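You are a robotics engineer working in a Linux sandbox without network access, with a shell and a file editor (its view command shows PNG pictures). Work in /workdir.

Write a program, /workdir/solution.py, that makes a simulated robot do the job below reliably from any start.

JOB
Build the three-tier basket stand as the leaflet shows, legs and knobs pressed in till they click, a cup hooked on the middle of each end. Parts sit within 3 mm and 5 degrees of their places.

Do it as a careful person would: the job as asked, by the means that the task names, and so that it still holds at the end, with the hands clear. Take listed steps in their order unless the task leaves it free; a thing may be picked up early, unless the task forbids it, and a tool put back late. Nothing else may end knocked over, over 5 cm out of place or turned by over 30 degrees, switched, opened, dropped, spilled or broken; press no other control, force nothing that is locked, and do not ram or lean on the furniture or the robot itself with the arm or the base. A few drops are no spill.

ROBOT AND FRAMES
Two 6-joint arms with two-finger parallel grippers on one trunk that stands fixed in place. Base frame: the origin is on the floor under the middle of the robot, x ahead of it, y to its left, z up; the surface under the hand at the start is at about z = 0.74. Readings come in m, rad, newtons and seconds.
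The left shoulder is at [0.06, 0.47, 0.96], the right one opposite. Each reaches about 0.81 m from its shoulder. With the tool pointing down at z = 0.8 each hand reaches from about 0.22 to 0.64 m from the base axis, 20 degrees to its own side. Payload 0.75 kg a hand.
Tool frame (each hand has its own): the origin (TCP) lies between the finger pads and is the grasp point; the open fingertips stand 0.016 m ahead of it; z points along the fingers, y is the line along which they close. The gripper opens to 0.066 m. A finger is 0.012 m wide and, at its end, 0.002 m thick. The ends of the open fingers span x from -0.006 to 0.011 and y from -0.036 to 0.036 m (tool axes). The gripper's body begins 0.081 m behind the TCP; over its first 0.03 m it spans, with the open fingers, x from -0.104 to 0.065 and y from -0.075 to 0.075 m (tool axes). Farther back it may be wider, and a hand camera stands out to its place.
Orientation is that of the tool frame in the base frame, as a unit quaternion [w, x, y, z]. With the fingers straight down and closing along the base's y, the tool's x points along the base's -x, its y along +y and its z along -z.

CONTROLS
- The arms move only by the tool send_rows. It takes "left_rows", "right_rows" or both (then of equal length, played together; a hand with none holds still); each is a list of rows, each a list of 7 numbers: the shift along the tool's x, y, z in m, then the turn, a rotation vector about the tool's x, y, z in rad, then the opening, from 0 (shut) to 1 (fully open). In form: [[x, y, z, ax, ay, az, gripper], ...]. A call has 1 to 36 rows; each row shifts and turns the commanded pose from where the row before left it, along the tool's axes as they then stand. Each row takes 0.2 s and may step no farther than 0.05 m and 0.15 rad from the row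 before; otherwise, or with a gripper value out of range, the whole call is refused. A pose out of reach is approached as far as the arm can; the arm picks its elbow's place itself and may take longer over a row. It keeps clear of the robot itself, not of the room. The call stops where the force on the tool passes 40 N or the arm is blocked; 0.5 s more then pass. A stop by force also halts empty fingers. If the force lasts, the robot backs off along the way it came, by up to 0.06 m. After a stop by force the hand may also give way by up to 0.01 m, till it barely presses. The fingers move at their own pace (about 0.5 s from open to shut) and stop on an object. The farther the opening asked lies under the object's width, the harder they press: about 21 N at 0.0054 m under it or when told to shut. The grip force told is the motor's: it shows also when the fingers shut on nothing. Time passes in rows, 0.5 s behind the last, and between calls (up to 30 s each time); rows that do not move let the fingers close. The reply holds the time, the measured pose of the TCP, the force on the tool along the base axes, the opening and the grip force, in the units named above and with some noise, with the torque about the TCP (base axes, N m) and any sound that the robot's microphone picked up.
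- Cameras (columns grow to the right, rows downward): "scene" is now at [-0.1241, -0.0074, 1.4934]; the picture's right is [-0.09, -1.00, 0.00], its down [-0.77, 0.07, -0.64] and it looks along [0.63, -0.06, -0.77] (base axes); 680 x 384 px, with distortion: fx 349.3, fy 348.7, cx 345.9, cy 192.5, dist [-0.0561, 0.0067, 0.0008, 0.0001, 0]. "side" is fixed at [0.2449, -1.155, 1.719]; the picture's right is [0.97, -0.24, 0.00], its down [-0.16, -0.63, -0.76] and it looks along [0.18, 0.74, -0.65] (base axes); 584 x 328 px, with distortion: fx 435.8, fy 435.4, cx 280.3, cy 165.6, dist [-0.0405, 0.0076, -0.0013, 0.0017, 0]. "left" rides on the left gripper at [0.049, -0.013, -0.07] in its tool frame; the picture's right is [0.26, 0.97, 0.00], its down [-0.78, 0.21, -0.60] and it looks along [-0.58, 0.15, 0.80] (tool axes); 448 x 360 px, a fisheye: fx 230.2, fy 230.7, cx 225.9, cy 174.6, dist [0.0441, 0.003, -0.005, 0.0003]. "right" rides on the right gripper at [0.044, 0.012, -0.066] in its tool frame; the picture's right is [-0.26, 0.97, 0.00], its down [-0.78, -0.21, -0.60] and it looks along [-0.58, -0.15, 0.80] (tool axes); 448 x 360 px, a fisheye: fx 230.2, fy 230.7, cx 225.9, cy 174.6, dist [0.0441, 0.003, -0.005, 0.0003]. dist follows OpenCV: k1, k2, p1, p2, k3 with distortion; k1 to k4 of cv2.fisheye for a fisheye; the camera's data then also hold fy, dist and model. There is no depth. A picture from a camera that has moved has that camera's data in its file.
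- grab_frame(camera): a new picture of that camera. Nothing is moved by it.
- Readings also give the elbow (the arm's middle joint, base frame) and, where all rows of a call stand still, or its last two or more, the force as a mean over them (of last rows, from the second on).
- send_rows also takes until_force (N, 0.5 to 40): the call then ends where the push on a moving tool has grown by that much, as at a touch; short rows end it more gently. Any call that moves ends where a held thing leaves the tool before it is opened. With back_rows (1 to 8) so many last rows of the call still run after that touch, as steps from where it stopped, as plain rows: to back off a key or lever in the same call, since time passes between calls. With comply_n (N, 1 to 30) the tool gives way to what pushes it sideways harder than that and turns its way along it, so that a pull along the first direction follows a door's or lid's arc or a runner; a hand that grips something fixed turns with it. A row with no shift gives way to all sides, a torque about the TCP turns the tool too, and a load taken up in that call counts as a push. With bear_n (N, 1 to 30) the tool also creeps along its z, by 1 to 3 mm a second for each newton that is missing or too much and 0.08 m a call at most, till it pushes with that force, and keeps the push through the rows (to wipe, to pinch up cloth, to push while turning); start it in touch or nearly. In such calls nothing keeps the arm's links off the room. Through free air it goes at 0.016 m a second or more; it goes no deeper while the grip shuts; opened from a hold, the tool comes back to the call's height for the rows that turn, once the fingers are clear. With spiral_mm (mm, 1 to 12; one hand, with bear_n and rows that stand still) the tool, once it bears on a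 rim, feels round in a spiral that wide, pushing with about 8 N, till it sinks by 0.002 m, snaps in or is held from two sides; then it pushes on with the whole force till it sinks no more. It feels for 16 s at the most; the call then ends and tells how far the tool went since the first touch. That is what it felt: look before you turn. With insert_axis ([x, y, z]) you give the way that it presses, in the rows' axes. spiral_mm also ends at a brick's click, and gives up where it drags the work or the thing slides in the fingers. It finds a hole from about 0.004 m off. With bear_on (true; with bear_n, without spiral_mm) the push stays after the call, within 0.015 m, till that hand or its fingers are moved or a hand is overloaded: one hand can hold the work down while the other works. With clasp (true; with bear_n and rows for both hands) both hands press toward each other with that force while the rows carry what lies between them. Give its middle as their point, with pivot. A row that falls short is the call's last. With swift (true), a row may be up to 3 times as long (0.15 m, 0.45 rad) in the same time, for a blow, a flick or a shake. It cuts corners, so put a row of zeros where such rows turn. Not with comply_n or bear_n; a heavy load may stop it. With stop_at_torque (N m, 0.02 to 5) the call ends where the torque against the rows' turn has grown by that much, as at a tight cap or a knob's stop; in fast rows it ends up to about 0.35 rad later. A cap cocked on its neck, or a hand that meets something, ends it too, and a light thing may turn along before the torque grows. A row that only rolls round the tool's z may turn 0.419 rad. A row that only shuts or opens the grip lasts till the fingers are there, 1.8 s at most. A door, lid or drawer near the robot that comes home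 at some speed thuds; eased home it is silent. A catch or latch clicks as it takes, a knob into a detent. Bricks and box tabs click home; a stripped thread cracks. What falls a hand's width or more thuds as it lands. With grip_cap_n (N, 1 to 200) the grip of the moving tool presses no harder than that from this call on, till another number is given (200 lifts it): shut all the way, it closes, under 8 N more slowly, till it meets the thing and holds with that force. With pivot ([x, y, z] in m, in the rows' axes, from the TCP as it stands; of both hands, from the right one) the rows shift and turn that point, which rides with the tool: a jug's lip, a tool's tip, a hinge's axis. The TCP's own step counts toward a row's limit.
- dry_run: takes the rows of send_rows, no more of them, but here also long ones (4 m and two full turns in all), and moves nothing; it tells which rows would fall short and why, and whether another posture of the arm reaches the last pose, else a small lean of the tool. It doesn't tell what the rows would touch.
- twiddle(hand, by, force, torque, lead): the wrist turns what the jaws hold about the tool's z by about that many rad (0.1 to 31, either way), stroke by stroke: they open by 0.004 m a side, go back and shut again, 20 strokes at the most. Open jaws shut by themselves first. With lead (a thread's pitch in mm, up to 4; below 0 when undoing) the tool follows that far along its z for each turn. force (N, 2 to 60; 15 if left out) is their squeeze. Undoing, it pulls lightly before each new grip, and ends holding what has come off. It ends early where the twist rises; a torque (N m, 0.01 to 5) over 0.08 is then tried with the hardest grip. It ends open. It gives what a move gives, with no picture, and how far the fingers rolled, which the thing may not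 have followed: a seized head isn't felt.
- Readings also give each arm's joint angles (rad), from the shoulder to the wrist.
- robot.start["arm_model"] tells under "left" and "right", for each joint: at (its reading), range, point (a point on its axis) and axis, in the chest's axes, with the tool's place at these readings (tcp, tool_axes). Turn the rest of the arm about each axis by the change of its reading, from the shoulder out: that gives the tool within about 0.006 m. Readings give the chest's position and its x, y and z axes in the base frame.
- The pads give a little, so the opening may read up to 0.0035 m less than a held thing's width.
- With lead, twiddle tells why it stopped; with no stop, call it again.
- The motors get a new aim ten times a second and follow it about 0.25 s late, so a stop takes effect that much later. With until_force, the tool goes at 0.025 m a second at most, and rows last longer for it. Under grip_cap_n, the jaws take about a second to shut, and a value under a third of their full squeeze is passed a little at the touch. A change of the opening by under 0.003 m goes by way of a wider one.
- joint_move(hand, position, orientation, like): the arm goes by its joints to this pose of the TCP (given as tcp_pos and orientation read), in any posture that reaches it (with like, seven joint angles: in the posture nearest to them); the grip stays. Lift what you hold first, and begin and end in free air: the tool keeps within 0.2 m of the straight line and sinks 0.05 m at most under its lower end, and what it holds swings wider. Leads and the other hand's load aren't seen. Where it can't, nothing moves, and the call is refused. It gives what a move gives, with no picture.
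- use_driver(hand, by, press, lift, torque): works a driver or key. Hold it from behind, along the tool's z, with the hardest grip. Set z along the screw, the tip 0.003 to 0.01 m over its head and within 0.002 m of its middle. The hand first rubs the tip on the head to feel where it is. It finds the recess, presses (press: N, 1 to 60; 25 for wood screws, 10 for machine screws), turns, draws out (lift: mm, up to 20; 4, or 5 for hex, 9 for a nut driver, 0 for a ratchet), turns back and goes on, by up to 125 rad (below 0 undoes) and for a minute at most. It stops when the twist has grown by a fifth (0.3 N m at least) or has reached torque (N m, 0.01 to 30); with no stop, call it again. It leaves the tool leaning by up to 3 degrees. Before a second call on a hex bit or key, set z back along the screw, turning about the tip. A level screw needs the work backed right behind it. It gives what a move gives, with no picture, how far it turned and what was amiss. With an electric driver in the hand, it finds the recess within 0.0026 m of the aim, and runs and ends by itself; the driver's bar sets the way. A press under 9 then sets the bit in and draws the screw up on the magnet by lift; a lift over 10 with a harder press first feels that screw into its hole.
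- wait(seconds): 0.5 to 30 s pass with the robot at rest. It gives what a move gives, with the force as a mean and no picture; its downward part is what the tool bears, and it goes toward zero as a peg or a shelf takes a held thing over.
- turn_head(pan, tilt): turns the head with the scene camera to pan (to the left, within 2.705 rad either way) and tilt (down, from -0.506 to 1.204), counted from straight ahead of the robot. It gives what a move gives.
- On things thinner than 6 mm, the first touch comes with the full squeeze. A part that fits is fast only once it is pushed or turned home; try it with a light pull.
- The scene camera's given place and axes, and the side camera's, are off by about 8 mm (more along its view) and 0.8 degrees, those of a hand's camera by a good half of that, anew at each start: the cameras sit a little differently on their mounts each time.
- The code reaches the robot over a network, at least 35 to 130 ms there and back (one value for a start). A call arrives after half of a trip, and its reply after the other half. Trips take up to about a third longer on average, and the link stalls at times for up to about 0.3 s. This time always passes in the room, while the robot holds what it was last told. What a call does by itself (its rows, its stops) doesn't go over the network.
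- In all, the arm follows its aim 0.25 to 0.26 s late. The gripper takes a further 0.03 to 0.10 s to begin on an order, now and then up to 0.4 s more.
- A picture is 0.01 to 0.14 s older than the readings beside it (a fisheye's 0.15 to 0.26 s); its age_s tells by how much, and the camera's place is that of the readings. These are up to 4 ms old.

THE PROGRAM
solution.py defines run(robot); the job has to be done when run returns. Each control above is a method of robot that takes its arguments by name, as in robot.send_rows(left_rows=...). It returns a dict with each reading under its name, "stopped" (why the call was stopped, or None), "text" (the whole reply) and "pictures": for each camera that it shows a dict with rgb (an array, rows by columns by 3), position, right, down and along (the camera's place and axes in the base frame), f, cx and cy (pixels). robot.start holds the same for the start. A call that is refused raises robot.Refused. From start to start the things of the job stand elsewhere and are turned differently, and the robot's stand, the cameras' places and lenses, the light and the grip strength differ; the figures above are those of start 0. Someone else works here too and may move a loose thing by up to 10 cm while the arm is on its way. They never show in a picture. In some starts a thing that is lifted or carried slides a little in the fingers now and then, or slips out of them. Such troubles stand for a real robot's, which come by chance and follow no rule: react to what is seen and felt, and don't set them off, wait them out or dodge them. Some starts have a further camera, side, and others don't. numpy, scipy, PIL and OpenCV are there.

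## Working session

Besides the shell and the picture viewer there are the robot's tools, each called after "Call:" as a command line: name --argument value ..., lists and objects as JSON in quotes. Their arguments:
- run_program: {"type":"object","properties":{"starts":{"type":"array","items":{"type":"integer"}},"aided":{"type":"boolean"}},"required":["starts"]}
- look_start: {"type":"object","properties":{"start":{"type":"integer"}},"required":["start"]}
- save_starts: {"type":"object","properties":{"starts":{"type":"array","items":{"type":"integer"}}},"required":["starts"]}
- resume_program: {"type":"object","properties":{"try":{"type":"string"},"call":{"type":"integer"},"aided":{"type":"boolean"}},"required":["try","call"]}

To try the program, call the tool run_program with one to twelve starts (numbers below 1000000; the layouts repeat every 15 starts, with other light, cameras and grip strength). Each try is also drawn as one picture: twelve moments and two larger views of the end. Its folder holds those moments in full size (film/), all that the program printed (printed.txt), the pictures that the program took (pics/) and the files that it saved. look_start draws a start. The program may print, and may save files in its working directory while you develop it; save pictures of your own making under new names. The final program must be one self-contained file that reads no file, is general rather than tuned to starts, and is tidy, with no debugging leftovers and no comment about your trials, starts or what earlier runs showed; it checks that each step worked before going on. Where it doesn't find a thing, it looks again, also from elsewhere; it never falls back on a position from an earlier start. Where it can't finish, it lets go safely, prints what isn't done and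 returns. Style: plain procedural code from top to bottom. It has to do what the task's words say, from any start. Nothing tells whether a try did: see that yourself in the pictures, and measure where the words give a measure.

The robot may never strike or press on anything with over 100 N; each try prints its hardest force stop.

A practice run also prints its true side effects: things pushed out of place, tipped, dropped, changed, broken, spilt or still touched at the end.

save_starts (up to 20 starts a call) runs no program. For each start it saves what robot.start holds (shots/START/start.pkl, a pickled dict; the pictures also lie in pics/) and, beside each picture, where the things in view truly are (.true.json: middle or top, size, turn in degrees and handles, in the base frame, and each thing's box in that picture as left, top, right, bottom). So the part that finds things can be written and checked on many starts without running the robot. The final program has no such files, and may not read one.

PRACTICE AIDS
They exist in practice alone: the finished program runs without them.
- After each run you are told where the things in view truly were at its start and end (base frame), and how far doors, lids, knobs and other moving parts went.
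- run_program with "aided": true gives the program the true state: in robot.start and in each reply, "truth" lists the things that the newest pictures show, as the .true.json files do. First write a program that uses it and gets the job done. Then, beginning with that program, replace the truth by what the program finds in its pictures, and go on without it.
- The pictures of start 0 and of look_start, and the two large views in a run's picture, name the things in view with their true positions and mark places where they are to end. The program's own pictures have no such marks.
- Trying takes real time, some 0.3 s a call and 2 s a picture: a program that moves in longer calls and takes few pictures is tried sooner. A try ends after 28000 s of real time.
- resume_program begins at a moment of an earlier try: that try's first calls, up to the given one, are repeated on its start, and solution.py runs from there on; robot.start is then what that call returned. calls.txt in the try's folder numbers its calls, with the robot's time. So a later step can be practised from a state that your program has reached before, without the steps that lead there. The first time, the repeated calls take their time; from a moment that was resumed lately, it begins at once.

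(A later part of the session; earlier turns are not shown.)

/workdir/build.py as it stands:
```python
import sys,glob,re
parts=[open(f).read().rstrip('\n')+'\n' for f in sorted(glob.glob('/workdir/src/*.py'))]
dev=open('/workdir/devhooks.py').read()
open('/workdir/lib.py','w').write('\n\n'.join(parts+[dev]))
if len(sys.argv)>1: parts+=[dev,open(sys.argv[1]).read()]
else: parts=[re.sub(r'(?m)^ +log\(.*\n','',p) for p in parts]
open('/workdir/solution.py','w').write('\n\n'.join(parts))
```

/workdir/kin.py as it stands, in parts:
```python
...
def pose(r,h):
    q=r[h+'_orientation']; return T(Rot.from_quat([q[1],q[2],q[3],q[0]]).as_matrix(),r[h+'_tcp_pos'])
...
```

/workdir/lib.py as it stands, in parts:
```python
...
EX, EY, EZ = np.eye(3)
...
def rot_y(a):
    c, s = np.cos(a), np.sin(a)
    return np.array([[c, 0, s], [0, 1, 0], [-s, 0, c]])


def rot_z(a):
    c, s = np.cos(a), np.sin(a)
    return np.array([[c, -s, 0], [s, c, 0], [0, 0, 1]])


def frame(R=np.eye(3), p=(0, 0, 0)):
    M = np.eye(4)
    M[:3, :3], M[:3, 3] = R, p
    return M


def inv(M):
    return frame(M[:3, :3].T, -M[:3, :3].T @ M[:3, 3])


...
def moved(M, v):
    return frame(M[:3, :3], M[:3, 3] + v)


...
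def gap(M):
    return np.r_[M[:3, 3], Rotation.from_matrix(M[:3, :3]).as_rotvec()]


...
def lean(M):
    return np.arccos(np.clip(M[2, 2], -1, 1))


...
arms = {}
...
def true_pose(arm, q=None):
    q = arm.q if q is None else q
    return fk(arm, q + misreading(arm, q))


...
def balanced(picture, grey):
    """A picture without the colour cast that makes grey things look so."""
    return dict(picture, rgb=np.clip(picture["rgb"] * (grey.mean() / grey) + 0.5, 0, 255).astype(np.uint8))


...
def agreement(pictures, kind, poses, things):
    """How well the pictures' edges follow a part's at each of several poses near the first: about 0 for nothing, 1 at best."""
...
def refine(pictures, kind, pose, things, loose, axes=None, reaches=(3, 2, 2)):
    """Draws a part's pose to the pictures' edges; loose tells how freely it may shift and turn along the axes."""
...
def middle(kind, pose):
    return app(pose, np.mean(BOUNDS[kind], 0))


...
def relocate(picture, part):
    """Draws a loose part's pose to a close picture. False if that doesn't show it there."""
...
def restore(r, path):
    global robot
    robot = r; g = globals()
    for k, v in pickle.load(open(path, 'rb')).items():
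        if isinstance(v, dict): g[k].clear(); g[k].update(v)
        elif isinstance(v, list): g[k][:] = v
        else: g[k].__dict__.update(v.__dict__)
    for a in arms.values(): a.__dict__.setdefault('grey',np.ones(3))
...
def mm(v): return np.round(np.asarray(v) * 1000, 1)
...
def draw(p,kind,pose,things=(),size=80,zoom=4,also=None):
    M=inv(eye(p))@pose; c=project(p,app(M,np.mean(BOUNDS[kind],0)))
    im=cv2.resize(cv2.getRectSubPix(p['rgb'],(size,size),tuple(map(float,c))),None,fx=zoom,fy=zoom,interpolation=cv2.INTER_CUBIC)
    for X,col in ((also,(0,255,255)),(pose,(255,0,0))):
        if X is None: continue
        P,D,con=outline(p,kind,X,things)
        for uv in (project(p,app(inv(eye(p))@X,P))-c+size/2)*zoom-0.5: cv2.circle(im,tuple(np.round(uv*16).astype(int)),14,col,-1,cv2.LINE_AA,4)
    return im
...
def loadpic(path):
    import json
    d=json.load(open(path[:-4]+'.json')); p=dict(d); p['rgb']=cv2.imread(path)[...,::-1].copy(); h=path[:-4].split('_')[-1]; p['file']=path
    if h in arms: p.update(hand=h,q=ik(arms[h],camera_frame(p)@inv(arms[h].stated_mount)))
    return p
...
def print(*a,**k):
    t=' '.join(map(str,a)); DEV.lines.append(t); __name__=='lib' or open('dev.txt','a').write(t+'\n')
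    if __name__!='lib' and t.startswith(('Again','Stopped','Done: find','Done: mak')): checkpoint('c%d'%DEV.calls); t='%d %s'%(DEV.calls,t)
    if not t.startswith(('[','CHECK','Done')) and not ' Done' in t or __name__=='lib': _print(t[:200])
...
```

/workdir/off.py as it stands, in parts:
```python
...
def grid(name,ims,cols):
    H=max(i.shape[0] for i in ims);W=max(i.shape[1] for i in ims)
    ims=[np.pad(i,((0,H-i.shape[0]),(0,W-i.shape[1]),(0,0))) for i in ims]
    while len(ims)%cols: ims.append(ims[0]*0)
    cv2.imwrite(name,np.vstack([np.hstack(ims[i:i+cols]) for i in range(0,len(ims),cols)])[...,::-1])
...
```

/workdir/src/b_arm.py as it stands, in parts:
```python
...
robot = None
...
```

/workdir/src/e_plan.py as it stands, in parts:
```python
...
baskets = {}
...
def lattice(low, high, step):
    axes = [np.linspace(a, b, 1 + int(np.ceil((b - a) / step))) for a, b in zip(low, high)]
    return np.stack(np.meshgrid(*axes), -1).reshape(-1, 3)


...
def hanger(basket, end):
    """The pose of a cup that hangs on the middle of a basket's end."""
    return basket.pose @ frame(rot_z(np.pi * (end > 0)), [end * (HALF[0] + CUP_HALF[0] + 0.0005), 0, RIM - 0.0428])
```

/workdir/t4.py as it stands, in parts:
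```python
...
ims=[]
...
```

```bash
cd /workdir && ls runs/074_start163 runs/074_start163/film; head -5 runs/074_start163/calls.txt; cat runs/074_start163/pics/584_right.json; grep -n "enter\|hung\|load cup\|lineup\|Again" runs/075_start163/dev.txt | tail -32;  grep -n "enter\|hung\|load cup\|Again\|found\|plan" runs/075_start159/dev.txt | tail -52; sed -n '/^def trim/,/^def advance/p' src/b_arm.py; sed -n '/^def line_up/,/^def /p' src/b_arm.py
cat > solution.py <<'E'
def run(robot):
    s = robot.start
    print(s.get("heard"), s.get("stopped"))
    for h in ("right",):
        print(h, "force", s.get(h + "_force"), "tcp", s.get(h + "_tcp_pos"), s.get(h + "_orientation"), "open", s.get(h + "_opening"), s.get(h + "_grip_force"))
    seen = {}
    for c in ("right", "scene"):
        r = robot.grab_frame(camera=c)
        for t in r.get("truth") or []:
            if t["centre"][2] > 0.93:
                seen[str(t["centre"])] = t
    for t in seen.values():
        print({k: v for k, v in t.items() if k in ("name", "centre", "yaw", "tilt", "foot_top_z")})
E
```

```text
runs/074_start163:
calls.txt
film
film.png
pics
printed.txt
solution.py

runs/074_start163/film:
00_0s.png
01_67s.png
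02_229s.png
03_452s.png
04_780s.png
05_990s.png
06_1060s.png
07_1099s.png
08_1121s.png
09_1140s.png
10_1173s.png
11_1179s.png
1 0.8 s joint_move
2 1.5 s joint_move
3 4.8 s send_rows
4 7.9 s send_rows
5 9.1 s turn_head
{"position": [0.3972, -0.1643, 1.0666], "right": [0.3109, 0.95, 0.0279], "down": [0.6347, -0.2293, 0.7379], "along": [0.7075, -0.2118, -0.6743], "f": 230.2, "cx": 225.9, "cy": 174.6, "fy": 230.7, "dist": [0.0441, 0.003, -0.005, 0.0003], "model": "fisheye", "age_s": 0.235}388:[527] hung 1 0.82 [ 1.2  2.2  0.1 -0.3 -7.  -0.1] true [-115.   -0.    7.]
389:[527] hung 2 0.84 [  0.6   1.9   0.9   0.1 -10.2  -0.3] true [-115.   -0.    7.]
390:[529] lineup [-0.1 -0.3  0. ] F[-6.  1. -2.]
391:[530] lineup [1.3 0.5 2.5] F[7. 0. 2.]
392:[531] lineup [0.3 0.4 1.6] F[0. 1. 2.]
397:[535] lineup [-0.2 -0.2  0. ] F[0. 1. 2.]
398:[540] hung 1 0.83 [-0.5  0.2  1.7  0.2 -3.5  0.2] true [-115.   -1.    7.]
399:[542] hung 1 0.81 [ 1.1  0.7  0.1 -0.8 -7.5 -0.4] true [-115.   -1.    7.]
400:[542] hung 2 0.84 [  0.3   0.4   1.2   0.1 -11.9  -0.5] true [-115.   -1.    7.]
406:Again, since the cup isn't where it was.
412:[572] lineup [ 1.8 -0.8  1.3] F[ 2. -0.  1.]
413:[573] lineup [ 0.3 -0.6 -0.5] F[ 1. -0.  1.]
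419:[580] load cup 0.78 [-0.2  0.4 -0.8 -1.2 -2.4  1.3] true [-1.5 -0.8 -2.2] tilt 11/11
420:[582] load cup 0.78 [-1.5  0.1 -1.  -1.3 -2.7 -0. ] true [-1.6 -2.  -0.4] tilt 3/1
421:[583] lineup [0.7 0.4 1. ] F[4. 0. 0.]
422:[584] lineup [1.  0.5 0.8] F[5. 0. 1.]
423:[585] lineup [-0.4  0.3 -0.3] F[ 2. -0. -0.]
426:[587] enter [-0.6 -1.1 19.4] F[-4.8 -4.2 -1.6] set()
430:[590] enter [0.2 0.5 9.1] F[-1.3 -1.7  0.5] set()
431:[590] lineup [ 0.1 -0.  -0. ] F[-2. -1.  0.]
434:[592] enter [1.3 0.5 3. ] F[ 1.9 -0.5  7.4] set()
435:[598] hung 1 0.87 [-0.5 -1.2  1.5  0.5 -5.2 -0.3] true [-115.   -1.    7.]
436:[600] hung 1 0.80 [ 0.6 -2.2  1.2 -1.1 -7.1 -0.5] true [-115.   -1.    7.]
437:[600] hung 2 0.86 [ -0.2  -1.6   1.6  -0.5 -13.2  -0.2] true [-115.   -1.    7.]
438:[602] lineup [ 1.4 -0.9  0.5] F[ 0. -2.  2.]
439:[603] lineup [0.8 0.  1. ] F[1. 1. 1.]
444:[609] lineup [ 0.8 -0.6 -0. ] F[ 5. -0.  0.]
445:[610] lineup [ 0.5 -0.4 -0. ] F[ 5. -1.  1.]
446:[611] lineup [ 0.5 -0.4 -0. ] F[ 5. -1. -0.]
447:[616] hung 1 0.87 [-0.5  0.1  1.5 -0.2 -4.5 -0.8] true [-115.    1.    7.]
448:[618] hung 1 0.82 [ 0.6 -0.2  1.5 -0.5 -6.9 -0.2] true [-115.    1.    7.]
449:[618] hung 2 0.86 [ -0.2  -0.1   2.3  -1.  -14.7  -1. ] true [-115.    1.    7.]
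210:[323] plan leg at [ 616.4 -405.1  752.1] right cost 0.19 tilt 0.4
228:[345] enter [1.2 0.6 3.5] F[0.1 0.4 3.5] set()
233:[349] plan leg at [620.1 121.3 753.8] left cost 0.71 tilt 0.7
251:[386] enter [0.4 0.9 2.6] F[ 3.8 -3.4  0.4] set()
257:[394] plan green basket at [ 451.  -409.6  750. ] right cost 0.30 tilt 0.0
266:Again, since the fingers missed the green basket.
269:[429] plan green basket at [ 475.9 -424.8  749.8] right cost 0.30 tilt 0.0
297:[462] plan knob at [456.7 -67.9 751.3] right cost 2.46 tilt 0.8
316:[486] enter [-0.1 -0.3  1.3] F[-2.  -2.7  2.1] set()
321:[490] plan knob at [ 450.4 -159.8  750.4] right cost 1.60 tilt 0.8
339:[512] enter [-0.1  0.6  2.2] F[ 1.2 -0.5  2. ] set()
344:[516] plan knob at [354.7  51.7 743.4] right cost 0.54 tilt 0.4
364:[539] enter [0.4 0.1 1.1] F[4.  2.2 6.6] {'snap'}
367:[542] plan knob at [372.5 -14.5 752.4] right cost 0.46 tilt 0.3
384:[564] enter [-0.   0.9  2.2] F[0.9 0.9 2.6] set()
390:[571] plan cup at [487.2  34.5 752.4] right cost 1.82 tilt 0.7
399:[583] load cup 0.66 [-0.4  0.6 -0.3 -1.8  1.   0.4] true [-5.6  4.6 -2.4] tilt 0/3
400:[585] load cup 0.64 [ 0.8 -0.   0.8 -3.1  2.3 -0.7] true [-6.4  7.4 -2. ] tilt 4/1
407:[591] enter [-1.4 -0.2 24.4] F[4.4 6.8 0.1] set()
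413:[596] enter [ 0.1  0.3 12. ] F[-0.4  2.3  3.8] set()
416:[598] enter [ 0.7  0.7 12.6] F[2.  2.6 1.8] set()
418:[600] enter [-0.6 -1.6 20.9] F[-1.7 -1.2 -1.1] set()
423:[604] enter [-1.3 -2.6  5.6] F[4.3 7.  0.8] set()
428:[608] enter [-1.7 -1.5  1.6] F[1.6 3.5 1.6] set()
429:[614] hung 1 0.66 [-0.6 -0.3  0.9 -0.1 -6.1 -0.9] true [-115.   -1.    7.]
430:[616] hung 1 0.68 [-0.5 -0.1  0.5 -0.3 -7.8 -0.2] true [-115.   -1.    7.]
431:[616] hung 2 0.74 [ -0.7  -0.2   0.7  -0.5 -19.7  -1.1] true [-115.   -1.    7.]
435:[618] plan cup at [ 636.3 -569.8  744.8] right cost 1.23 tilt 0.6
444:[630] load cup 0.46 [-1.6 -0.8 -2.8  0.5 -0.4  0.8] true [-0.7  8.  -3.1] tilt 0/14
445:[632] load cup 0.37 [-2.3  0.7 -0.9  1.6  0.2  2.1] true [-3.1  4.5 -4.1] tilt 13/1
450:[636] enter [ 1.  -2.5 21.1] F[ 0.8 -2.   0.8] set()
455:[640] enter [ 1.5 -2.2  6.5] F[ 0.  -1.   1.4] set()
460:[643] enter [-1.1 -2.2  0.7] F[-1.2 -1.2 -0.8] set()
462:[648] hung 1 0.18 [-0.4 -1.   1.1 -0.3 -4.3 -0.3] true [-210.    2.  197.]
463:[650] hung 1 0.03 [-0.4 14.4  1.  -0.4 -1.3  0.1] true [-210.    2.  197.]
464:[652] hung 1 0.10 [-0.4  8.7  0.7  0.2  5.6 -0.2] true [-210.    2.  197.]
465:[654] hung 1 0.18 [ -1.2 -14.9   0.7   0.1   6.8  -0.8] true [-210.    2.  197.]
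466:Again, since the cup doesn't hang on the basket.
468:[665] found cup 0.79[ 545. -401.  767.]/78 0.48[ 545. -379.  750.]/0 0.00x[539. -91. 939.]/9
469:[671] found cup 0.83[ 545. -400.  767.]/77 0.83[ 545. -400.  767.]/77 0.43[ 547. -379.  752.]/4
470:[673] plan cup at [ 545.3 -399.6  766.8] right cost 2.92 tilt 1.5
479:[684] load cup 0.72 [ 0.1 -1.1 -0.7 -1.3  0.9  2.2] true [-2.   6.3  0.6] tilt 77/76
480:[686] load cup 0.72 [ 0.9 -1.  -0.7 -8.8 -0.6  3.4] true [-2.4  5.7  0.2] tilt 3/1
485:[690] enter [-0.1 -1.2 20.2] F[ 4.  -2.4 -1.3] set()
490:[694] enter [ 0.7 -0.8  7.8] F[-0.1 -1.1  2.2] set()
495:[697] enter [ 1.5 -1.1  2.7] F[-0.5 -2.   1.8] set()
496:[702] hung 1 0.84 [-0.  -2.5  1.3 -0.1 -9.7  0.1] true [-115.   -3.    7.]
497:[704] hung 1 0.80 [-1.4 -3.3 -0.2 -0.5 -8.7  0.1] true [-115.   -3.    7.]
498:[704] hung 2 0.83 [ -0.2  -2.4   1.6  -0.3 -16.3   0.2] true [-115.   -3.    7.]
507:[718] hung 1 0.83 [  0.1   1.4   1.2   0.8 -11.6   0.2] true [-115.    1.    7.]
508:[720] hung 1 0.80 [ -1.3   0.8  -0.2  -0.7 -10.6  -0.4] true [-115.    1.    7.]
509:[720] hung 2 0.83 [ -0.1   1.5   1.6   0.2 -16.6   0.3] true [-115.    1.    7.]
def trim(arm, goal, along):
    """Takes out the tool's error along one direction."""
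    for _ in range(3):
        off = (goal - true_pose(arm))[:3, 3] @ along
        log("lineup", arm, -off * along)
        if abs(off) < 0.0006:
            break
        slide(arm, moved(true_pose(arm), off * along), free=False)


def advance(arm, goal, step=0.0045, lag=0.0045):
def line_up(arm, goal, back, point, within=0.001):
    """Comes to a true pose in ever shorter steps from behind, till a point of the tool is on its line."""
    for distance in (0.005, 0.0015, 0.0003, -0.0007, -0.0015):
        slide(arm, moved(goal, distance * back))
        off = np.linalg.norm(np.cross(app(true_pose(arm), point) - app(goal, point), back))
        log("lineup", arm, app(true_pose(arm), point) - app(goal, point) - distance * back)
        if distance < 0.002 and off < within:
            break


def trim(arm, goal, along):
```

Call:
resume_program --try "074_start163" --call 546 --aided true

```text
start 163: the program ran to its end; ended at 879 s after 2 calls; force stops 0; side effects: tr green is still touched; tr cup0 is still touched; picture: runs/076_start163/film.png
truly, at the start (base frame, m): yellow tier basket middle [0.35, 0.224, 0.766], turned 77.0 degrees; green tier basket middle [0.367, -0.376, 0.766], turned 88.0 degrees; hook-on cup middle [0.58, -0.388, 0.768], turned 71.0 degrees; hook-on cup middle [0.334, 0.051, 0.771], turned 79.0 degrees; push-in leg middle [0.515, 0.085, 0.793], turned -90.0 degrees; push-in leg middle [0.515, 0.132, 0.793], turned -90.0 degrees; push-in leg middle [0.515, 0.179, 0.793], turned -90.0 degrees; push-in leg middle [0.515, 0.226, 0.793], turned -90.0 degrees; push-in leg middle [0.515, -0.205, 0.793], turned -90.0 degrees; push-in leg middle [0.515, -0.252, 0.793], turned -90.0 degrees; push-in leg middle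 [0.515, -0.299, 0.793], turned -90.0 degrees; push-in leg middle [0.515, -0.346, 0.793], turned -90.0 degrees; corner knob middle [0.351, -0.04, 0.764], turned 127.0 degrees; corner knob middle [0.246, -0.226, 0.755], turned 84.0 degrees; corner knob middle [0.25, -0.267, 0.755], turned 85.0 degrees; corner knob middle [0.27, -0.182, 0.764], turned -80.0 degrees
truly, at the end (base frame, m): yellow tier basket middle [0.453, -0.059, 0.862], turned -88.0 degrees; green tier basket middle [0.453, -0.058, 0.957], turned -88.0 degrees; hook-on cup middle [0.459, -0.175, 0.974], turned -86.0 degrees; hook-on cup middle [0.45, 0.057, 0.954], turned 92.0 degrees; push-in leg middle [0.511, 0.033, 0.815], turned -49.0 degrees; push-in leg middle [0.39, 0.03, 0.815], turned -68.0 degrees; push-in leg middle [0.39, 0.03, 0.91], turned -120.0 degrees; push-in leg middle [0.511, 0.033, 0.91], turned -58.0 degrees; push-in leg middle [0.516, -0.148, 0.815], turned 0.0 degrees; push-in leg middle [0.395, -0.151, 0.815], turned -128.0 degrees; push-in leg middle [0.395, -0.151, 0.91], turned -29.0 degrees; push-in leg middle [0.516, -0.147, 0.91], turned -139.0 degrees; corner knob middle [0.511, 0.034, 0.978], turned 109.0 degrees; corner knob middle [0.395, -0.15, 0.978], turned 56.0 degrees; corner knob middle [0.516, -0.147, 0.978], turned -64.0 degrees; corner knob middle [0.39, 0.031, 0.978], turned -147.0 degrees
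None None
right force [0.0, -4.3, 11.0] tcp [0.4582, -0.176, 0.9908] [0.104, 0.032, 0.994, -0.014] open 0.0419 32.2
{'name': 'green tier basket', 'centre': [0.453, -0.058, 0.957], 'yaw': -88.0, 'tilt': 0, 'foot_top_z': [0.939, 0.974]}
{'name': 'hook-on cup', 'centre': [0.459, -0.175, 0.974], 'yaw': -86.0, 'tilt': 34, 'foot_top_z': [0.94, 1.008]}
{'name': 'hook-on cup', 'centre': [0.45, 0.057, 0.954], 'yaw': 92.0, 'tilt': 2, 'foot_top_z': [0.931, 0.978]}
{'name': 'corner knob', 'centre': [0.511, 0.034, 0.978], 'yaw': 109.0, 'tilt': 0, 'foot_top_z': [0.963, 0.993]}
{'name': 'corner knob', 'centre': [0.395, -0.15, 0.978], 'yaw': 56.0, 'tilt': 0, 'foot_top_z': [0.963, 0.993]}
{'name': 'corner knob', 'centre': [0.516, -0.147, 0.978], 'yaw': -64.0, 'tilt': 0, 'foot_top_z': [0.963, 0.993]}
{'name': 'corner knob', 'centre': [0.39, 0.031, 0.978], 'yaw': -147.0, 'tilt': 0, 'foot_top_z': [0.963, 0.993]}
```

```bash
cd /workdir && python3 build.py >/dev/null && ls runs/075_start163/*.pkl && cat off.py && grep -n "^CUP\|^HOOK\|^PEG\|^RIM\|^TIER\|^FINGERTIP\|^SURE" src/*.py && sed -n '/^def hanger/,/^def /p' src/*.py && sed -n '/^def grip(/,/^def free_spots/p' src/h_job.py && sed -n '/^def fetch/,/^def press_home/p' src/h_job.py && grep -n "cup" src/e_plan.py
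```

```text
runs/075_start163/ck_basket2.pkl
runs/075_start163/ck_basket3.pkl
runs/075_start163/ck_c549.pkl
runs/075_start163/ck_c71.pkl
runs/075_start163/ck_cup1.pkl
runs/075_start163/ck_cup2.pkl
runs/075_start163/ck_knob1.pkl
runs/075_start163/ck_knob2.pkl
runs/075_start163/ck_knob3.pkl
runs/075_start163/ck_knob4.pkl
runs/075_start163/ck_leg1.pkl
runs/075_start163/ck_leg2.pkl
runs/075_start163/ck_leg3.pkl
runs/075_start163/ck_leg4.pkl
runs/075_start163/ck_leg5.pkl
runs/075_start163/ck_leg6.pkl
runs/075_start163/ck_leg7.pkl
runs/075_start163/ck_leg8.pkl
runs/075_start163/log.pkl
runs/075_start163/moves.pkl
runs/075_start163/pics.pkl
import lib,pickle,glob,json
from lib import *
del print
def folder(n): return sorted(glob.glob(f'/workdir/runs/02[234]_start{n}'))[0]
def load(n):
    f=folder(n); restore(None,f+'/ck_cal.pkl'); return pickle.load(open(f+'/pics.pkl','rb'))
def alltruth(pics):
    T={}
    for p in pics:
        for t in p['truth'] or []: T[(t['name'],tuple(t['centre']))]=t
    return list(T.values())
def grid(name,ims,cols):
    H=max(i.shape[0] for i in ims);W=max(i.shape[1] for i in ims)
    ims=[np.pad(i,((0,H-i.shape[0]),(0,W-i.shape[1]),(0,0))) for i in ims]
    while len(ims)%cols: ims.append(ims[0]*0)
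    cv2.imwrite(name,np.vstack([np.hstack(ims[i:i+cols]) for i in range(0,len(ims),cols)])[...,::-1])
def best_views(pics,kind,pose,things,count=6):
    c=app(pose,np.mean(BOUNDS[kind],0))
    return sorted([p for p in pics if in_sight(p,c[None],things)[0]],key=lambda p:np.linalg.norm(eye(p)[:3,3]-c))[:count]
def aligned_truth(pics):
    T=alltruth(pics); a=np.array([b.pose[:2,3] for c,b in baskets.items() if c!='pink']); b=np.array([[t for t in T if c in t['name']][0]['centre'][:2] for c in baskets if c!='pink'])
    W=frame(rot_z(heading(a[1]-a[0])-heading(b[1]-b[0]))); W[:2,3]=a.mean(0)-app(W,np.r_[b.mean(0),0])[:2]; W[2,3]=baskets['pink'].pose[2,3]-0.749
    out=[]
    for t in T:
        k=[k for k in SHAPES if k in t['name']]
        if k: out.append((k[0],app(W,t['centre']),t))
    return out
def surveys():
    out=[folder(n) for n in range(15)]
    for f in sorted(glob.glob('/workdir/runs/03[24-9]_start*')+glob.glob('/workdir/runs/0[4-9]?_start*')):
        if os.path.exists(f+'/pics.pkl') and os.path.exists(f+'/dev.txt') and open(f+'/dev.txt').read(400).count('found leg'): out.append(f)
    return out
def load_survey(f):
    import re
    if os.path.exists(f+'/ck_cal.pkl'): restore(None,f+'/ck_cal.pkl'); pics=pickle.load(open(f+'/pics.pkl','rb'))
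    else:
        t=open(f+'/dev.txt').read(); c=int(re.search(r'\[(\d+)\] found leg',t).group(1)); restore(None,f+'/ck_%s.pkl'%re.search(r'CHECKPOINT (\S+)',t).group(1))
        pics=[p for p in pickle.load(open(f+'/pics.pkl','rb')) if p['call']<=c]
    parts[:]=[]; [setattr(a,"grey",np.ones(3)) for a in arms.values()]
    for c,b in baskets.items(): parts.append(b)
    scenery.clear(); bench.mat=np.ones(MAP.shape[:2],bool); baskets['pink'].fitted=True
    for a in arms.values(): a.grey=mat_colour([p for p in pics if p["hand"]==a.name])
    return [balanced(p,arms[p["hand"]].grey) for p in pics]
src/c_vision.py:90:RIM = 0.035
src/e_plan.py:4:CUP_HALF, CUP_HEIGHT, HOOK_REACH = np.array([0.0175, 0.025]), 0.045, 0.0255
src/e_plan.py:116:CUP_BOXES = [([*-CUP_HALF, 0], [*CUP_HALF, CUP_HEIGHT]), ([0, -0.014, 0.03], [HOOK_REACH, 0.014, CUP_HEIGHT])]
src/g_look.py:324:SURE = 0.42
def hanger(basket, end):
    """The pose of a cup that hangs on the middle of a basket's end."""
    return basket.pose @ frame(rot_z(np.pi * (end > 0)), [end * (HALF[0] + CUP_HALF[0] + 0.0005), 0, RIM - 0.0428])
# ---------------------------------------------------------------- seeing small parts

def lathe(*profile):
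def grip(part, hold, planned):
    """Looks closely at a part, comes to it and shuts the fingers. The hold was chosen for the planned pose."""
    arm, grasp, stance = hold.arm, hold.grasp, inv(planned) @ hold.stance
    if apart(part.pose, planned) < 0.012:
        travel(arm, backed(part.pose @ stance @ grasp.pose, 0.05))
        if not relocate(snap(arm), part):
            lose(part, planned)
    if part.pose is None or apart(part.pose, planned) >= 0.012:
        raise Setback("the %s isn't where it was" % part.name)
    goal = part.pose @ stance @ grasp.pose
    come_to(arm, goal, grasp)
    arm.in_hand = arm.gripped = shift(gap(inv(true_pose(arm)) @ goal) * [1, 0, 1, 0, 1, 0]) @ inv(grasp.pose)
    set_grip(arm, 0)
    arm.held, arm.grasp = part, grasp
    log("grip", arm, goal)
    if not holding(arm):
        let_go(arm, part.pose)
        lose(part, part.pose)
        raise Setback("the fingers missed the %s" % part.name)


def take(part, hold):
    """Picks a part up, unless the hand has it already."""
    arm, planned = hold.arm, part.pose
    if arm.held is part:
        return
    park(other(arm))
    set_grip(arm, hold.grasp.opening)
    if part.kind == "basket":
        locate_basket(arm, part)
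    grip(part, hold, planned)
    for place in open_seats():
        if "snap" in heard and apart(place, part.pose) < 0.01:
            leave_clicked(arm, place)
            raise Setback("the %s has clicked in where it stood" % part.name)
    heard.clear()
    if part.kind != "basket" or lean(part.pose) < 0.03 and part.pose[2, 3] < bench.top + 0.005:
        part.taken_from = part.pose
    slide(arm, moved(true_pose(arm), 0.028 * EZ))
    check_load(arm)


def pose_to_set(arm, goal):
    """The tool's pose at which the held part is at the goal or a pose that looks alike."""
    for hold in serving([present_hold(arm)], arm.held, goal, obstacles()):
        return hold.stance @ hold.grasp.pose
    raise Setback("the %s hand can't bring the %s there" % (arm.name, arm.held.name))


def set_down(arm, pose):
    travel(arm, moved(pose_to_set(arm, pose), 0.028 * EZ))
    check_load(arm)
    goal = pose_to_set(arm, pose)
    if arm.held.kind == "leg" and lean(pose) < 0.1:
        line_up(arm, moved(goal, 0.017 * EZ), EZ, arm.in_hand[:3, 3])
        if not sink(arm, moved(goal, 0.002 * EZ), 2):
            slide(arm, moved(goal, 0.028 * EZ))
            raise Setback("the leg missed its holder")
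    else:
        slide(arm, moved(goal, 0.009 * EZ))
        advance(arm, moved(goal, -0.003 * EZ), 0.003, 0.002)
    part = arm.held
    let_go(arm, moved(pose, (true_pose(arm) - goal)[:3, 3] * [1, 1, 0]))
    if lean(pose) > 0.5:
        lose(part, pose)


def free_spots(part, room):
def fetch(part, goal):
    """Gets a part into a hand that can set it at the goal, if need be by way of other places. Gives the arm."""
    for _ in range(5):
        recover()
        room, arm, takings = obstacles(part), carrier(), takings_of(part)
        direct = serving(takings, part, goal, room)
        log("plan", part, direct[0] if direct else None, arm)
        if direct and arm is not None:
            return arm
        if direct:
            take(part, direct[0])
        elif part.kind == "basket":
            hand_over(part, takings, goal)
        else:
            relay(part, serving(holds(part), part, goal, room), room)
    raise Setback("the %s can't be taken the right way" % part.name)


def put_away(arm):
    """Sets what a hand holds on a free spot, or else where it was taken from."""
    part, here = arm.held, true_pose(arm)
    if part.kind == "basket":
        return set_down(fetch(part, part.taken_from), part.taken_from)
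    for spots in free_spots(part, obstacles()) + ([part.taken_from],):
        for pose in sorted(spots, key=lambda pose: apart(pose, here))[:200]:
            if any(hold.cost < 2 for hold in serving([present_hold(arm)], part, pose, obstacles())):
                return set_down(arm, pose)


# ---------------------------------------------------------------- fitting a part

def press_home(arm):
6:          "cup": ([-CUP_HALF[0], -CUP_HALF[1], 0], [HOOK_REACH, CUP_HALF[1], CUP_HEIGHT]),
53:         "cup": np.vstack([open_box(CUP_HALF - 0.002, CUP_HEIGHT, 0.01),
127:        shapes += [box(*bounds) @ inv(load[1]) for bounds in (CUP_BOXES if load[0].kind == "cup" else [BOUNDS[load[0].kind]])]
194:    "cup": [new_grasp([-0.004 * t * np.cos(a), 0, 0.033], a, t, 0.05, 0.066, 0.3 * t)
201:SPINS = {"leg": 36, "knob": 36, "basket": 2, "cup": 1}
322:    """The pose of a cup that hangs on the middle of a basket's end."""
```

```bash
cd /workdir && sed -n 186,202p src/e_plan.py; cat > t_163.py <<'E'
from off import *
restore(None,'runs/075_start163/ck_cup1.pkl')
arm=arms['right']; ims=[]
cup=[p for p in parts if p.kind=='cup'][0]
for n in ('581','584','639'):
    p=loadpic(f'runs/074_start163/pics/{n}_right.png'); p['opening']=.0419; p=balanced(p,arm.grey)
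    T=true_pose(arm,p['q'])
    # start from the world pose at which it would hang, carried in the tool as at 584
    if n=='581':
        p584=loadpic('runs/074_start163/pics/584_right.png'); T584=true_pose(arm,p584['q'])
        G=frame(rot_z(np.radians(-88)),[0.453,-0.056,baskets['green'].pose[2,3]])
        H=hanger(SimpleNamespace(pose=G),1); guess=inv(T584)@moved(H,0.028*EZ-0.006*H[:3,0]); print('guess',mm(guess[:3,3]))
    best=[]
    for turn in np.arange(-9,10)*0.08:
        M=T@frame(rot_y(turn),[0,0,0.006])@frame(p=[0,0,-0.006])@guess
        steps=lattice([-.01,-.006,-.01],[.01,.006,.01],0.002)@T[:3,:3].T
        s=agreement([p],'cup',[moved(M,d) for d in steps],[]); best.append((s.max(),turn,moved(M,steps[s.argmax()])))
    s,turn,M=max(best,key=lambda b:b[0])
    M=refine([p],'cup',M,[],[0.003,0.003,0.003,0.05,0.05,0.05]); 
    print(n,'turn %.2f score %.2f -> %.2f'%(turn,s,agreement([p],'cup',[M],[])[0]),'lean %.1f'%np.degrees(lean(M)),'in tool',mm((inv(T)@M)[:3,3]),np.degrees(gap(inv(T)@M@inv(guess))[3:]),'vs hanger',mm(gap(inv(H)@M)))
    ims.append(draw(p,'cup',M,size=240,zoom=2))
grid('tmp/a.png',ims,3)
E
python3 t_163.py
```

```text
    "knob": [new_grasp(0.0197 * EZ, 0, t, 0.02, 0.038, 0.5 * abs(t - 0.4), FINGERTIP) for t in np.arange(0, 1.61, 0.1)]
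    + [new_grasp(0.0197 * EZ, 0, t, 0.02, 0.034, 1.2, FINGERTIP) for t in (-1.5, -1.3, -1.1, -0.9, -0.7)]
    + [new_grasp(0.018 * EZ, 0, s * t, 0.02, 0.032, 1.5, NAIL, True) for s in (-1, 1) for t in (1.9, 2.2, 2.5, 2.8)]
    + [askew_grasp(a, t) for a in np.arange(16) * np.pi / 8 for t in (0, 0.35, 0.65, 0.8, 0.95)],
    "basket": [new_grasp([x, s * WALL[1], 0.027], a, t, 0.0027, 0.026, 6 * abs(x) + 0.3 * t)
               for x in (-0.05, -0.025, 0, 0.025, 0.05) for s in (-1, 1) for a in ALONG for t in (0, 0.2, 0.4, 0.6)]
    + [new_grasp([s * WALL[0], y, 0.027], a, t, 0.0027, 0.026, 0.3 + 6 * abs(y) + 0.3 * t)
       for y in (-0.02, 0, 0.02) for s in (-1, 1) for a in ACROSS for t in (0, 0.2, 0.4, 0.6)],
    "cup": [new_grasp([-0.004 * t * np.cos(a), 0, 0.033], a, t, 0.05, 0.066, 0.3 * t)
            for a in ALONG for t in (0, 0.2, 0.4, 0.6, 0.8, 0.95, 1.1)]
    + [new_grasp([0.004, -0.006 * t * np.sin(a), 0.036], a, t, 0.043, 0.06, 0.3 + 0.3 * abs(t) + (t < 0), FINGERTIP)
       for a in ACROSS for t in (-0.7, -0.6, -0.5, 0, 0.2, 0.4, 0.5, 0.6, 0.7, 0.8, 0.95, 1.1)]
    + [new_grasp([0, 0, 0.025], a, t, width, 0.066, 2, FINGERTIP) for azimuths, width in ((ALONG, 0.05), (ACROSS, 0.036))
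       for a in azimuths for t in (-2.7, -2.3, -1.9, -1.5, -1.1, 1.0, 1.3, 1.45, 1.6, 2.0, 2.4, 2.75, 3.1)],
}
SPINS = {"leg": 36, "knob": 36, "basket": 2, "cup": 1}

guess [ 8.4 -0.  45.7]
581 turn -0.48 score 0.68 -> 0.70 lean 8.1 in tool [-5.4 -2.8 36.4] [ -1.9 -31.5  -0.5] vs hanger [-210.7 -120.  -155.   -56.7 -193.2 2787.3]
584 turn -0.56 score 0.67 -> 0.65 lean 34.4 in tool [-7.  -2.  35.3] [ -3.1 -34.3  -0.2] vs hanger [  -8.   -13.1   41.2 -599.   -37.8   28.2]
639 turn -0.48 score 0.69 -> 0.69 lean 31.4 in tool [-5.1 -2.7 36.2] [ -2.1 -31.2   0.7] vs hanger [-409.7  154.  -151.3   67.6 -844.1 3017.5]
```

View /workdir/tmp/a.png

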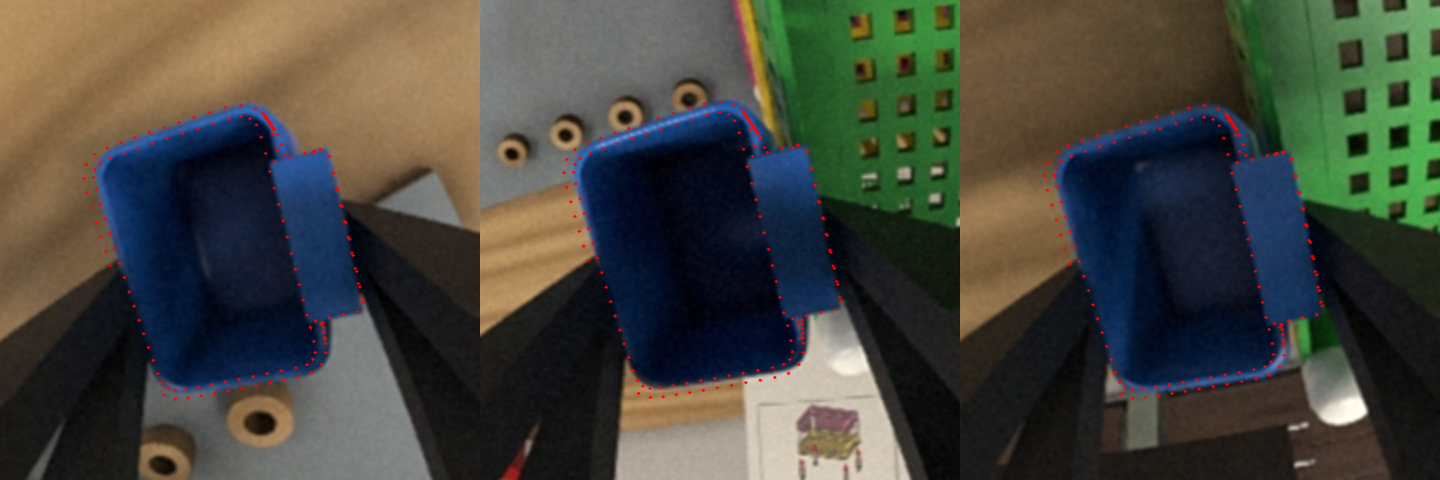

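```bash
cd /workdir && sed -n 1,26p src/h_job.py; sed -n '/^SURE/,$p' src/g_look.py | head -210
```

```text
# ---------------------------------------------------------------- taking and setting down

def relocate(picture, part):
    """Draws a loose part's pose to a close picture. False if that doesn't show it there."""
    if part.kind == "basket":
        sighting = see_basket(picture, part.colour, part.pose)
        log("close", part, sighting)
        return sighting is not None and sighting.count[0] > 12 and apart(levelled(sighting), part.pose) < 0.006
    things, ray = known(part), unit(middle(part.kind, part.pose) - eye(picture)[:3, 3])
    across = level_steps(0.008, 0.001) @ pointing(heading(ray), np.arccos(-ray[2])).T
    pose = best_shift([picture], part.kind, part.pose, things, across)[1]
    turn = [0.005, 0.005, 0.05] if part.kind == "cup" or lean(pose) > 0.3 else [1e-5] * 3
    pose = refine([picture], part.kind, pose, things, [0.0015] * 3 + turn, reaches=(4, 3, 2))
    score = likeness([picture], part.kind, pose, things)
    log("relocate", part, [picture], pose, score)
    if score > 0.35:
        part.pose = pose
    return score > 0.35


def holding(arm):
    if arm.held is None:
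        return False
    return (0.009 if arm.grasp.rough else max(arm.grasp.width - 0.004, 0.0008)) < arm.opening < arm.grasp.width + 0.003


SURE = 0.42


def floors_near(xy, reach):
    return np.unique(floor_under(xy + level_steps(reach, reach)[:, :2]))


def top_basket():
    return max((b for b in baskets.values() if b.fitted), key=lambda b: b.pose[2, 3])


def open_seats():
    return [seat(top_basket(), c) for c in empty_corners(top_basket())]


def possible(kind, pose):
    """Whether a part at that pose would rest on something, and not lie in another."""
    if any(apart(pose, place) < 0.006 for place in open_seats()):
        return all(apart(pose, p.pose) > 0.01 for p in known())
    above = app(pose, SHAPES[kind].samples[:, 0])[:, 2].min() - floors_near(middle(kind, pose)[:2], 0.02)
    depth = -spacing(placed(BALLS[kind], pose), obstacles(*[p for p in parts if p.kind == "holder"]))
    sunk, overlap = (0.012, 0.003) if kind == "cup" else (0.006, 0.007)
    return np.any((above > -sunk) & (above < 0.012)) and depth < overlap


def standing_at(pictures, kind, xy):
    """Likenesses and poses of a part that may stand about there."""
    things, height = known(), floor_under(xy)
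    pictures = nearest_views(pictures, middle(kind, resting(kind, np.eye(3), xy, height)), things)
    if kind == "cup":
        return [seek_turned(pictures, kind, [resting(kind, rot_z(a), xy, height) for a in np.arange(10) * np.pi / 5], things)]
    return [seek(pictures, kind, resting(kind, np.eye(3), xy, h), things) for h in floors_near(xy, 0.02)]


def fallen_at(pictures, kind, xy):
    """Likenesses and poses of a part that may have fallen over about there."""
    things, height = known(), floor_under(xy)
    pictures = nearest_views(pictures, np.r_[xy, height + 0.015], things)
    if len(pictures) < 2:
        return []
    count, along = {"leg": (48, 0.032), "knob": (12, 0.008), "cup": (8, 0)}[kind]
    steps, poses = lattice([-along, -0.008, 0], [along, 0.008, 0], 0.002), []
    for R in FALLEN[kind]:
        turned = [resting(kind, rot_z(a) @ R, xy, height) for a in np.arange(count) * 2 * np.pi / count]
        if kind != "cup":
            found = [best_shift(pictures[:3], kind, pose, things, steps @ rot_z(heading(pose[:3, 2])).T) for pose in turned]
            turned = [pose for _, pose in sorted(found, key=lambda f: -f[0])
                      if paleness(pictures[:3], app(pose, BALLS[kind][:, :3])) > 1.1][:3]
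        poses += turned
    return [seek_turned(pictures, kind, poses, things)] if poses else []


LOOKS = {"leg": (whiteness, 0.083, 0.012, 24), "cup": (blueness, 0.02, 0.045, 4), "knob": (whiteness, 0.024, 0.018, 14)}


def find_parts(pictures, fallen):
    """Seeks the parts whose places aren't known, if so told also as fallen over. True if none is missing."""
    for kind, (look, height, size, count) in LOOKS.items():
        missing = [p for p in parts if p.kind == kind and p.pose is None]
        if missing:
            screens = [p for p in known() if p.kind in ("basket", "cup")]
            spots = likely_spots(pictures, look, height, size, screens)
            found = [f for xy in spots[:count] for f in standing_at(pictures, kind, xy)]
            if fallen:
                others = [p for p in known() if p.kind != "holder"]
                spots = likely_spots(pictures, look, min(height, 0.012), max(size, 0.018), others)
                found += [f for xy in spots[:count // 3 + 1] for f in fallen_at(pictures, kind, xy)]
                found += [seek(nearest_views(pictures, middle(kind, place), others), kind, place, others)
                          for place in open_seats() if kind != "cup"]
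            log("found", kind, found)
            for score, pose in sorted(found, key=lambda f: 0.05 * (lean(f[1]) > 0.5) - f[0]):
                if missing and score > SURE and possible(kind, pose):
                    missing.pop().pose = pose
    return all(p.pose is not None for p in parts)


def find_holders(pictures):
    for xy in likely_spots(pictures, brownness, 0.01, 0.024, baskets.values())[:20]:
        legs = [p.pose for p in known() if p.kind == "leg" and np.linalg.norm(p.pose[:2, 3] - xy) < 0.012]
        score, pose = (1, legs[0]) if legs else max(standing_at(pictures, "holder", xy), key=lambda f: f[0])
        if score > SURE and all(apart(p.pose, pose) > 0.02 for p in parts if p.kind == "holder"):
            new_part("holder", frame(p=[*pose[:2, 3], bench.top]))


def look_at(arm, point, count, **choice):
    """Pictures of a point from up to so many different places."""
    poses = []
    for M in views(arm, point, **choice):
        if len(poses) < count and all(apart(M, earlier) > 0.07 for earlier in poses) and go_to(arm, M):
            poses.append(M)
            yield snap(arm)


def inspect(part):
    """Takes a closer look at a part that was found again, to tell whether and how it lies there. Gives the pictures."""
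    centre = middle(part.kind, part.pose)
    arm = min(arms.values(), key=lambda a: np.linalg.norm(a.shoulder - centre))
    park(other(arm))
    pictures = list(look_at(arm, centre, 4, distances=(0.15, 0.18, 0.22)))
    if len(nearest_views(pictures, centre, known(part))) > 1:
        pose, part.pose = part.pose, None
        found = standing_at(pictures, part.kind, centre[:2]) + fallen_at(pictures, part.kind, centre[:2])
        found.append(seek_turned(nearest_views(pictures, centre, known()), part.kind, [pose], known()))
        log("found", part.kind, found)
        found = [(score - 0.03 * (lean(M) > 0.5), M) for score, M in found if score > SURE and possible(part.kind, M)]
        part.pose = max(found, key=lambda f: f[0], default=(0, None))[1]
    return pictures


def search(near, pictures=()):
    """Looks for the missing parts, first about a place and then all over the table."""
    pictures, centre = list(pictures), baskets["pink"].pose[:2, 3]
    arm = min(arms.values(), key=lambda a: np.linalg.norm(a.shoulder[:2] - near))
    rounds = [[(arm, near, 4)]]
    rounds += [[(a, centre + [x, -a.side * y], 1) for x in (-0.17, 0.0, 0.15) for y in (0.5, 0.33, 0.16)]
               + [(a, centre, 2), (a, centre - [0.15, 0], 2)] for a in (arm, other(arm))]
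    for looks in rounds:
        for arm, xy, count in looks:
            park(other(arm))
            if arm.held is None:
                set_grip(arm, FULL_OPENING)
            pictures += look_at(arm, np.r_[xy, floor_under(xy)], count, distances=(0.24, 0.3, 0.36))
        missing = [p for p in parts if p.pose is None]
        find_parts(pictures, True)
        for part in missing:
            if part.pose is not None:
                pictures += inspect(part)
        if all(p.pose is not None for p in missing):
            return
    raise GiveUp("a %s isn't to be found" % next(p.name for p in parts if p.pose is None))


def find_everything(chance):
    for colour in ("pink", "yellow", "green"):
        for height in (bench.top, bench.top + 0.02, bench.top - 0.02):
            pose = find_basket(colour, height)
            if pose is not None:
                break
        else:
            raise GiveUp("the %s basket isn't to be seen" % colour)
        baskets[colour] = new_part("basket", pose, colour)
    pictures = measure_arms(chance)
    baskets["pink"].fitted = True
    chart_table(pictures)
    for kind in ["leg"] * 8 + ["knob"] * 4 + ["cup"] * 2:
        new_part(kind, None)
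    complete = find_parts(pictures, False)
    find_holders(pictures)
    if not complete:
        search(baskets["pink"].pose[:2, 3] - [0.15, 0], pictures)


def survey():
    """Finds all that the job needs; begins afresh with other views if something stays unseen."""
    for attempt in range(3):
        try:
            for arm in arms.values():
                park(arm)
            for notes in (parts, baskets, scenery):
                notes.clear()
            return find_everything(np.random.default_rng(attempt))
        except (GiveUp, Setback) as trouble:
            print("Again, since %s." % trouble)
    raise GiveUp("not everything is to be found")


def levelled(sighting):
    """The pose of a sighted basket; the level one that fits best, unless it plainly leans."""
    seen = eye(sighting.picture) @ sighting.pose
    if lean(seen) > 0.03:
        return seen
    noise = 2 * sighting.cov + np.diag([0.0003] * 3 + [0.003] * 3) ** 2
    scale = np.linalg.cholesky(np.linalg.inv(noise)).T
    loose = [0.01] * 3 + [1e-6] * 2 + [0.1]
    x = fit(lambda x: scale @ gap(inv(seen) @ level(seen) @ shift(x)), np.zeros(6), loose, rounds=2, soft=100)[0]
    return level(seen) @ shift(x)


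def sight(arm, basket, guess, point=None):
    """A sighting of a basket by a hand's camera, or None. Looks twice if the stand seems to have jumped."""
    doubtful = None
    for picture in look_at(arm, middle("basket", guess) if point is None else point, 3, side=guess[:3, 2] - EZ):
        sighting = see_basket(picture, basket.colour, guess)
        if trusted(sighting):
            if doubtful is not None or not basket.fitted or sighting.surprise < 0.008:
                return sighting
            doubtful = sighting
    return doubtful


def shift_to(basket, pose):
    """Notes where a basket stands; the whole stand goes along with a basket of it."""
    if pose[:3, 0] @ basket.pose[:3, 0] < 0:
        pose = pose @ frame(rot_z(np.pi))
    change = (level(pose) if basket.fitted else pose) @ inv(basket.pose)
    for part in [p for p in parts if p.fitted] if basket.fitted else [basket]:
        part.pose = change @ part.pose


def locate_basket(arm, basket, point=None):
    """Measures where a basket stands, if need be after a look with the head."""
    sighting = sight(arm, basket, basket.pose, point)
    if sighting is None:
        pose = find_basket(basket.colour, basket.pose[2, 3] if basket.fitted else bench.top)
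        if pose is not None:
            shift_to(basket, pose)
            sighting = sight(arm, basket, basket.pose)
    if sighting is None:
        if not basket.fitted:
            lose(basket, basket.pose)
```

```bash
cd /workdir && sed -n '/^def seek(/,/^def [a-z_]*(.*$/p' src/f_small.py | head -5; sed -n '/^def seek/,$p' src/f_small.py | head -90; cat >> t_163.py <<'E'
p581=loadpic('runs/074_start163/pics/581_right.png'); T=true_pose(arm,p581['q'])
believed=moved(T@guess,-0.028*EZ); print('believed',mm(believed[:3,3]),'lean',np.degrees(lean(believed)),mm(middle('cup',believed)))
p=loadpic('runs/074_start163/pics/570_right.png'); p['opening']=.06; p=balanced(p,arm.grey)
p2=balanced(dict(p581,opening=.0419),arm.grey)
best=[]
for turn in np.arange(-9,10)*0.08:
    M=T@frame(rot_y(turn),[0,0,0.006])@frame(p=[0,0,-0.006])@guess
    steps=lattice([-.01,-.006,-.01],[.01,.006,.01],0.002)@T[:3,:3].T
    s=agreement([p2],'cup',[moved(M,d) for d in steps],[]); best.append((s.max(),turn,moved(M,steps[s.argmax()])))
print([(round(t,2),round(float(s),2)) for s,t,_ in best])
real=moved(max(best,key=lambda b:b[0])[2],-0.028*EZ)
ims=[]
for M in (believed,real):
    part=SimpleNamespace(kind='cup',pose=M,name='cup',fitted=False)
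    ok=relocate(p,part); print(ok,np.degrees(lean(part.pose)),mm(middle('cup',part.pose)))
    ims.append(draw(p,'cup',part.pose,size=140,zoom=4))
grid('tmp/a.png',ims,2)
E
python3 t_163.py
```

```text
guess [ 8.4 -0.  45.7]
581 turn -0.48 score 0.68 -> 0.70 lean 8.1 in tool [-5.4 -2.8 36.4] [ -1.9 -31.5  -0.5] vs hanger [-210.7 -120.  -155.   -56.7 -193.2 2787.3]
584 turn -0.56 score 0.67 -> 0.65 lean 34.4 in tool [-7.  -2.  35.3] [ -3.1 -34.3  -0.2] vs hanger [  -8.   -13.1   41.2 -599.   -37.8   28.2]
639 turn -0.48 score 0.69 -> 0.69 lean 31.4 in tool [-5.1 -2.7 36.2] [ -2.1 -31.2   0.7] vs hanger [-409.7  154.  -151.3   67.6 -844.1 3017.5]
believed [ 598.1 -388.3  742. ] lean 23.474424183212932 [ 588.1 -389.8  762.5]
[(np.float64(-0.72), 0.63), (np.float64(-0.64), 0.64), (np.float64(-0.56), 0.65), (np.float64(-0.48), 0.68), (np.float64(-0.4), 0.62), (np.float64(-0.32), 0.59), (np.float64(-0.24), 0.49), (np.float64(-0.16), 0.43), (np.float64(-0.08), 0.38), (np.float64(0.0), 0.37), (np.float64(0.08), 0.37), (np.float64(0.16), 0.35), (np.float64(0.24), 0.34), (np.float64(0.32), 0.32), (np.float64(0.4), 0.28), (np.float64(0.48), 0.21), (np.float64(0.56), 0.16), (np.float64(0.64), 0.22), (np.float64(0.72), 0.19)]
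[0] relocate cup 0.00 [ 8.8  0.1 -0.  -0.4 -0.6  3. ]
False 23.474424183212932 [ 588.1 -389.8  762.5]
[0] relocate cup 0.84 [-1.1  0.1 -1.5 -1.7  0.7  5.7]
True 4.814561692910921 [ 586.1 -385.7  769. ]
```

View /workdir/tmp/a.png

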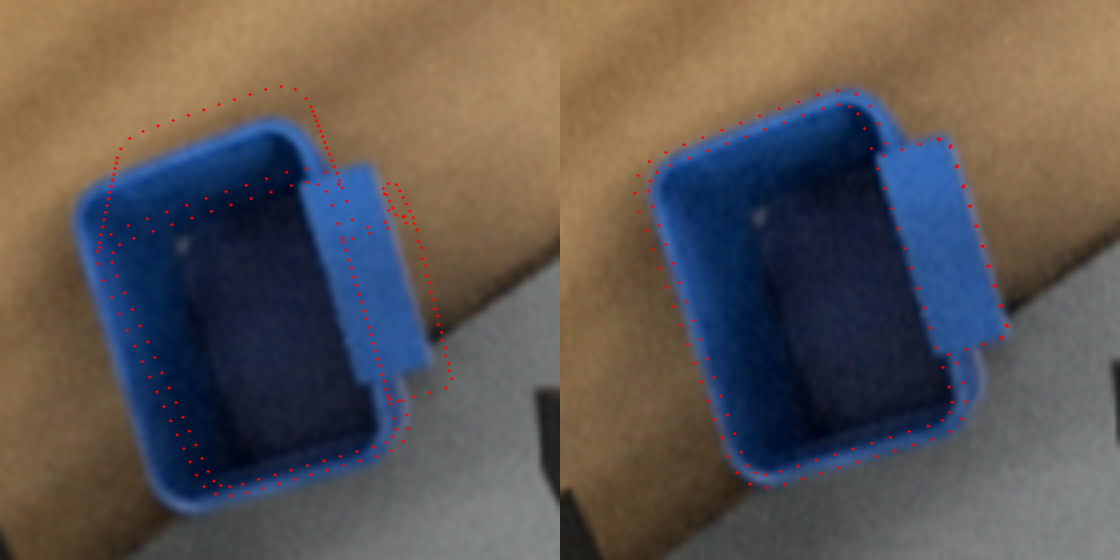

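Call:
save_starts --starts '[163,159]'

```text
shots/163: start.pkl, pics/000_scene.true.json, pics/000_right.true.json, pics/000_left.true.json, pics/000_side.true.json
shots/159: start.pkl, pics/000_scene.true.json, pics/000_right.true.json, pics/000_left.true.json, pics/000_side.true.json
```

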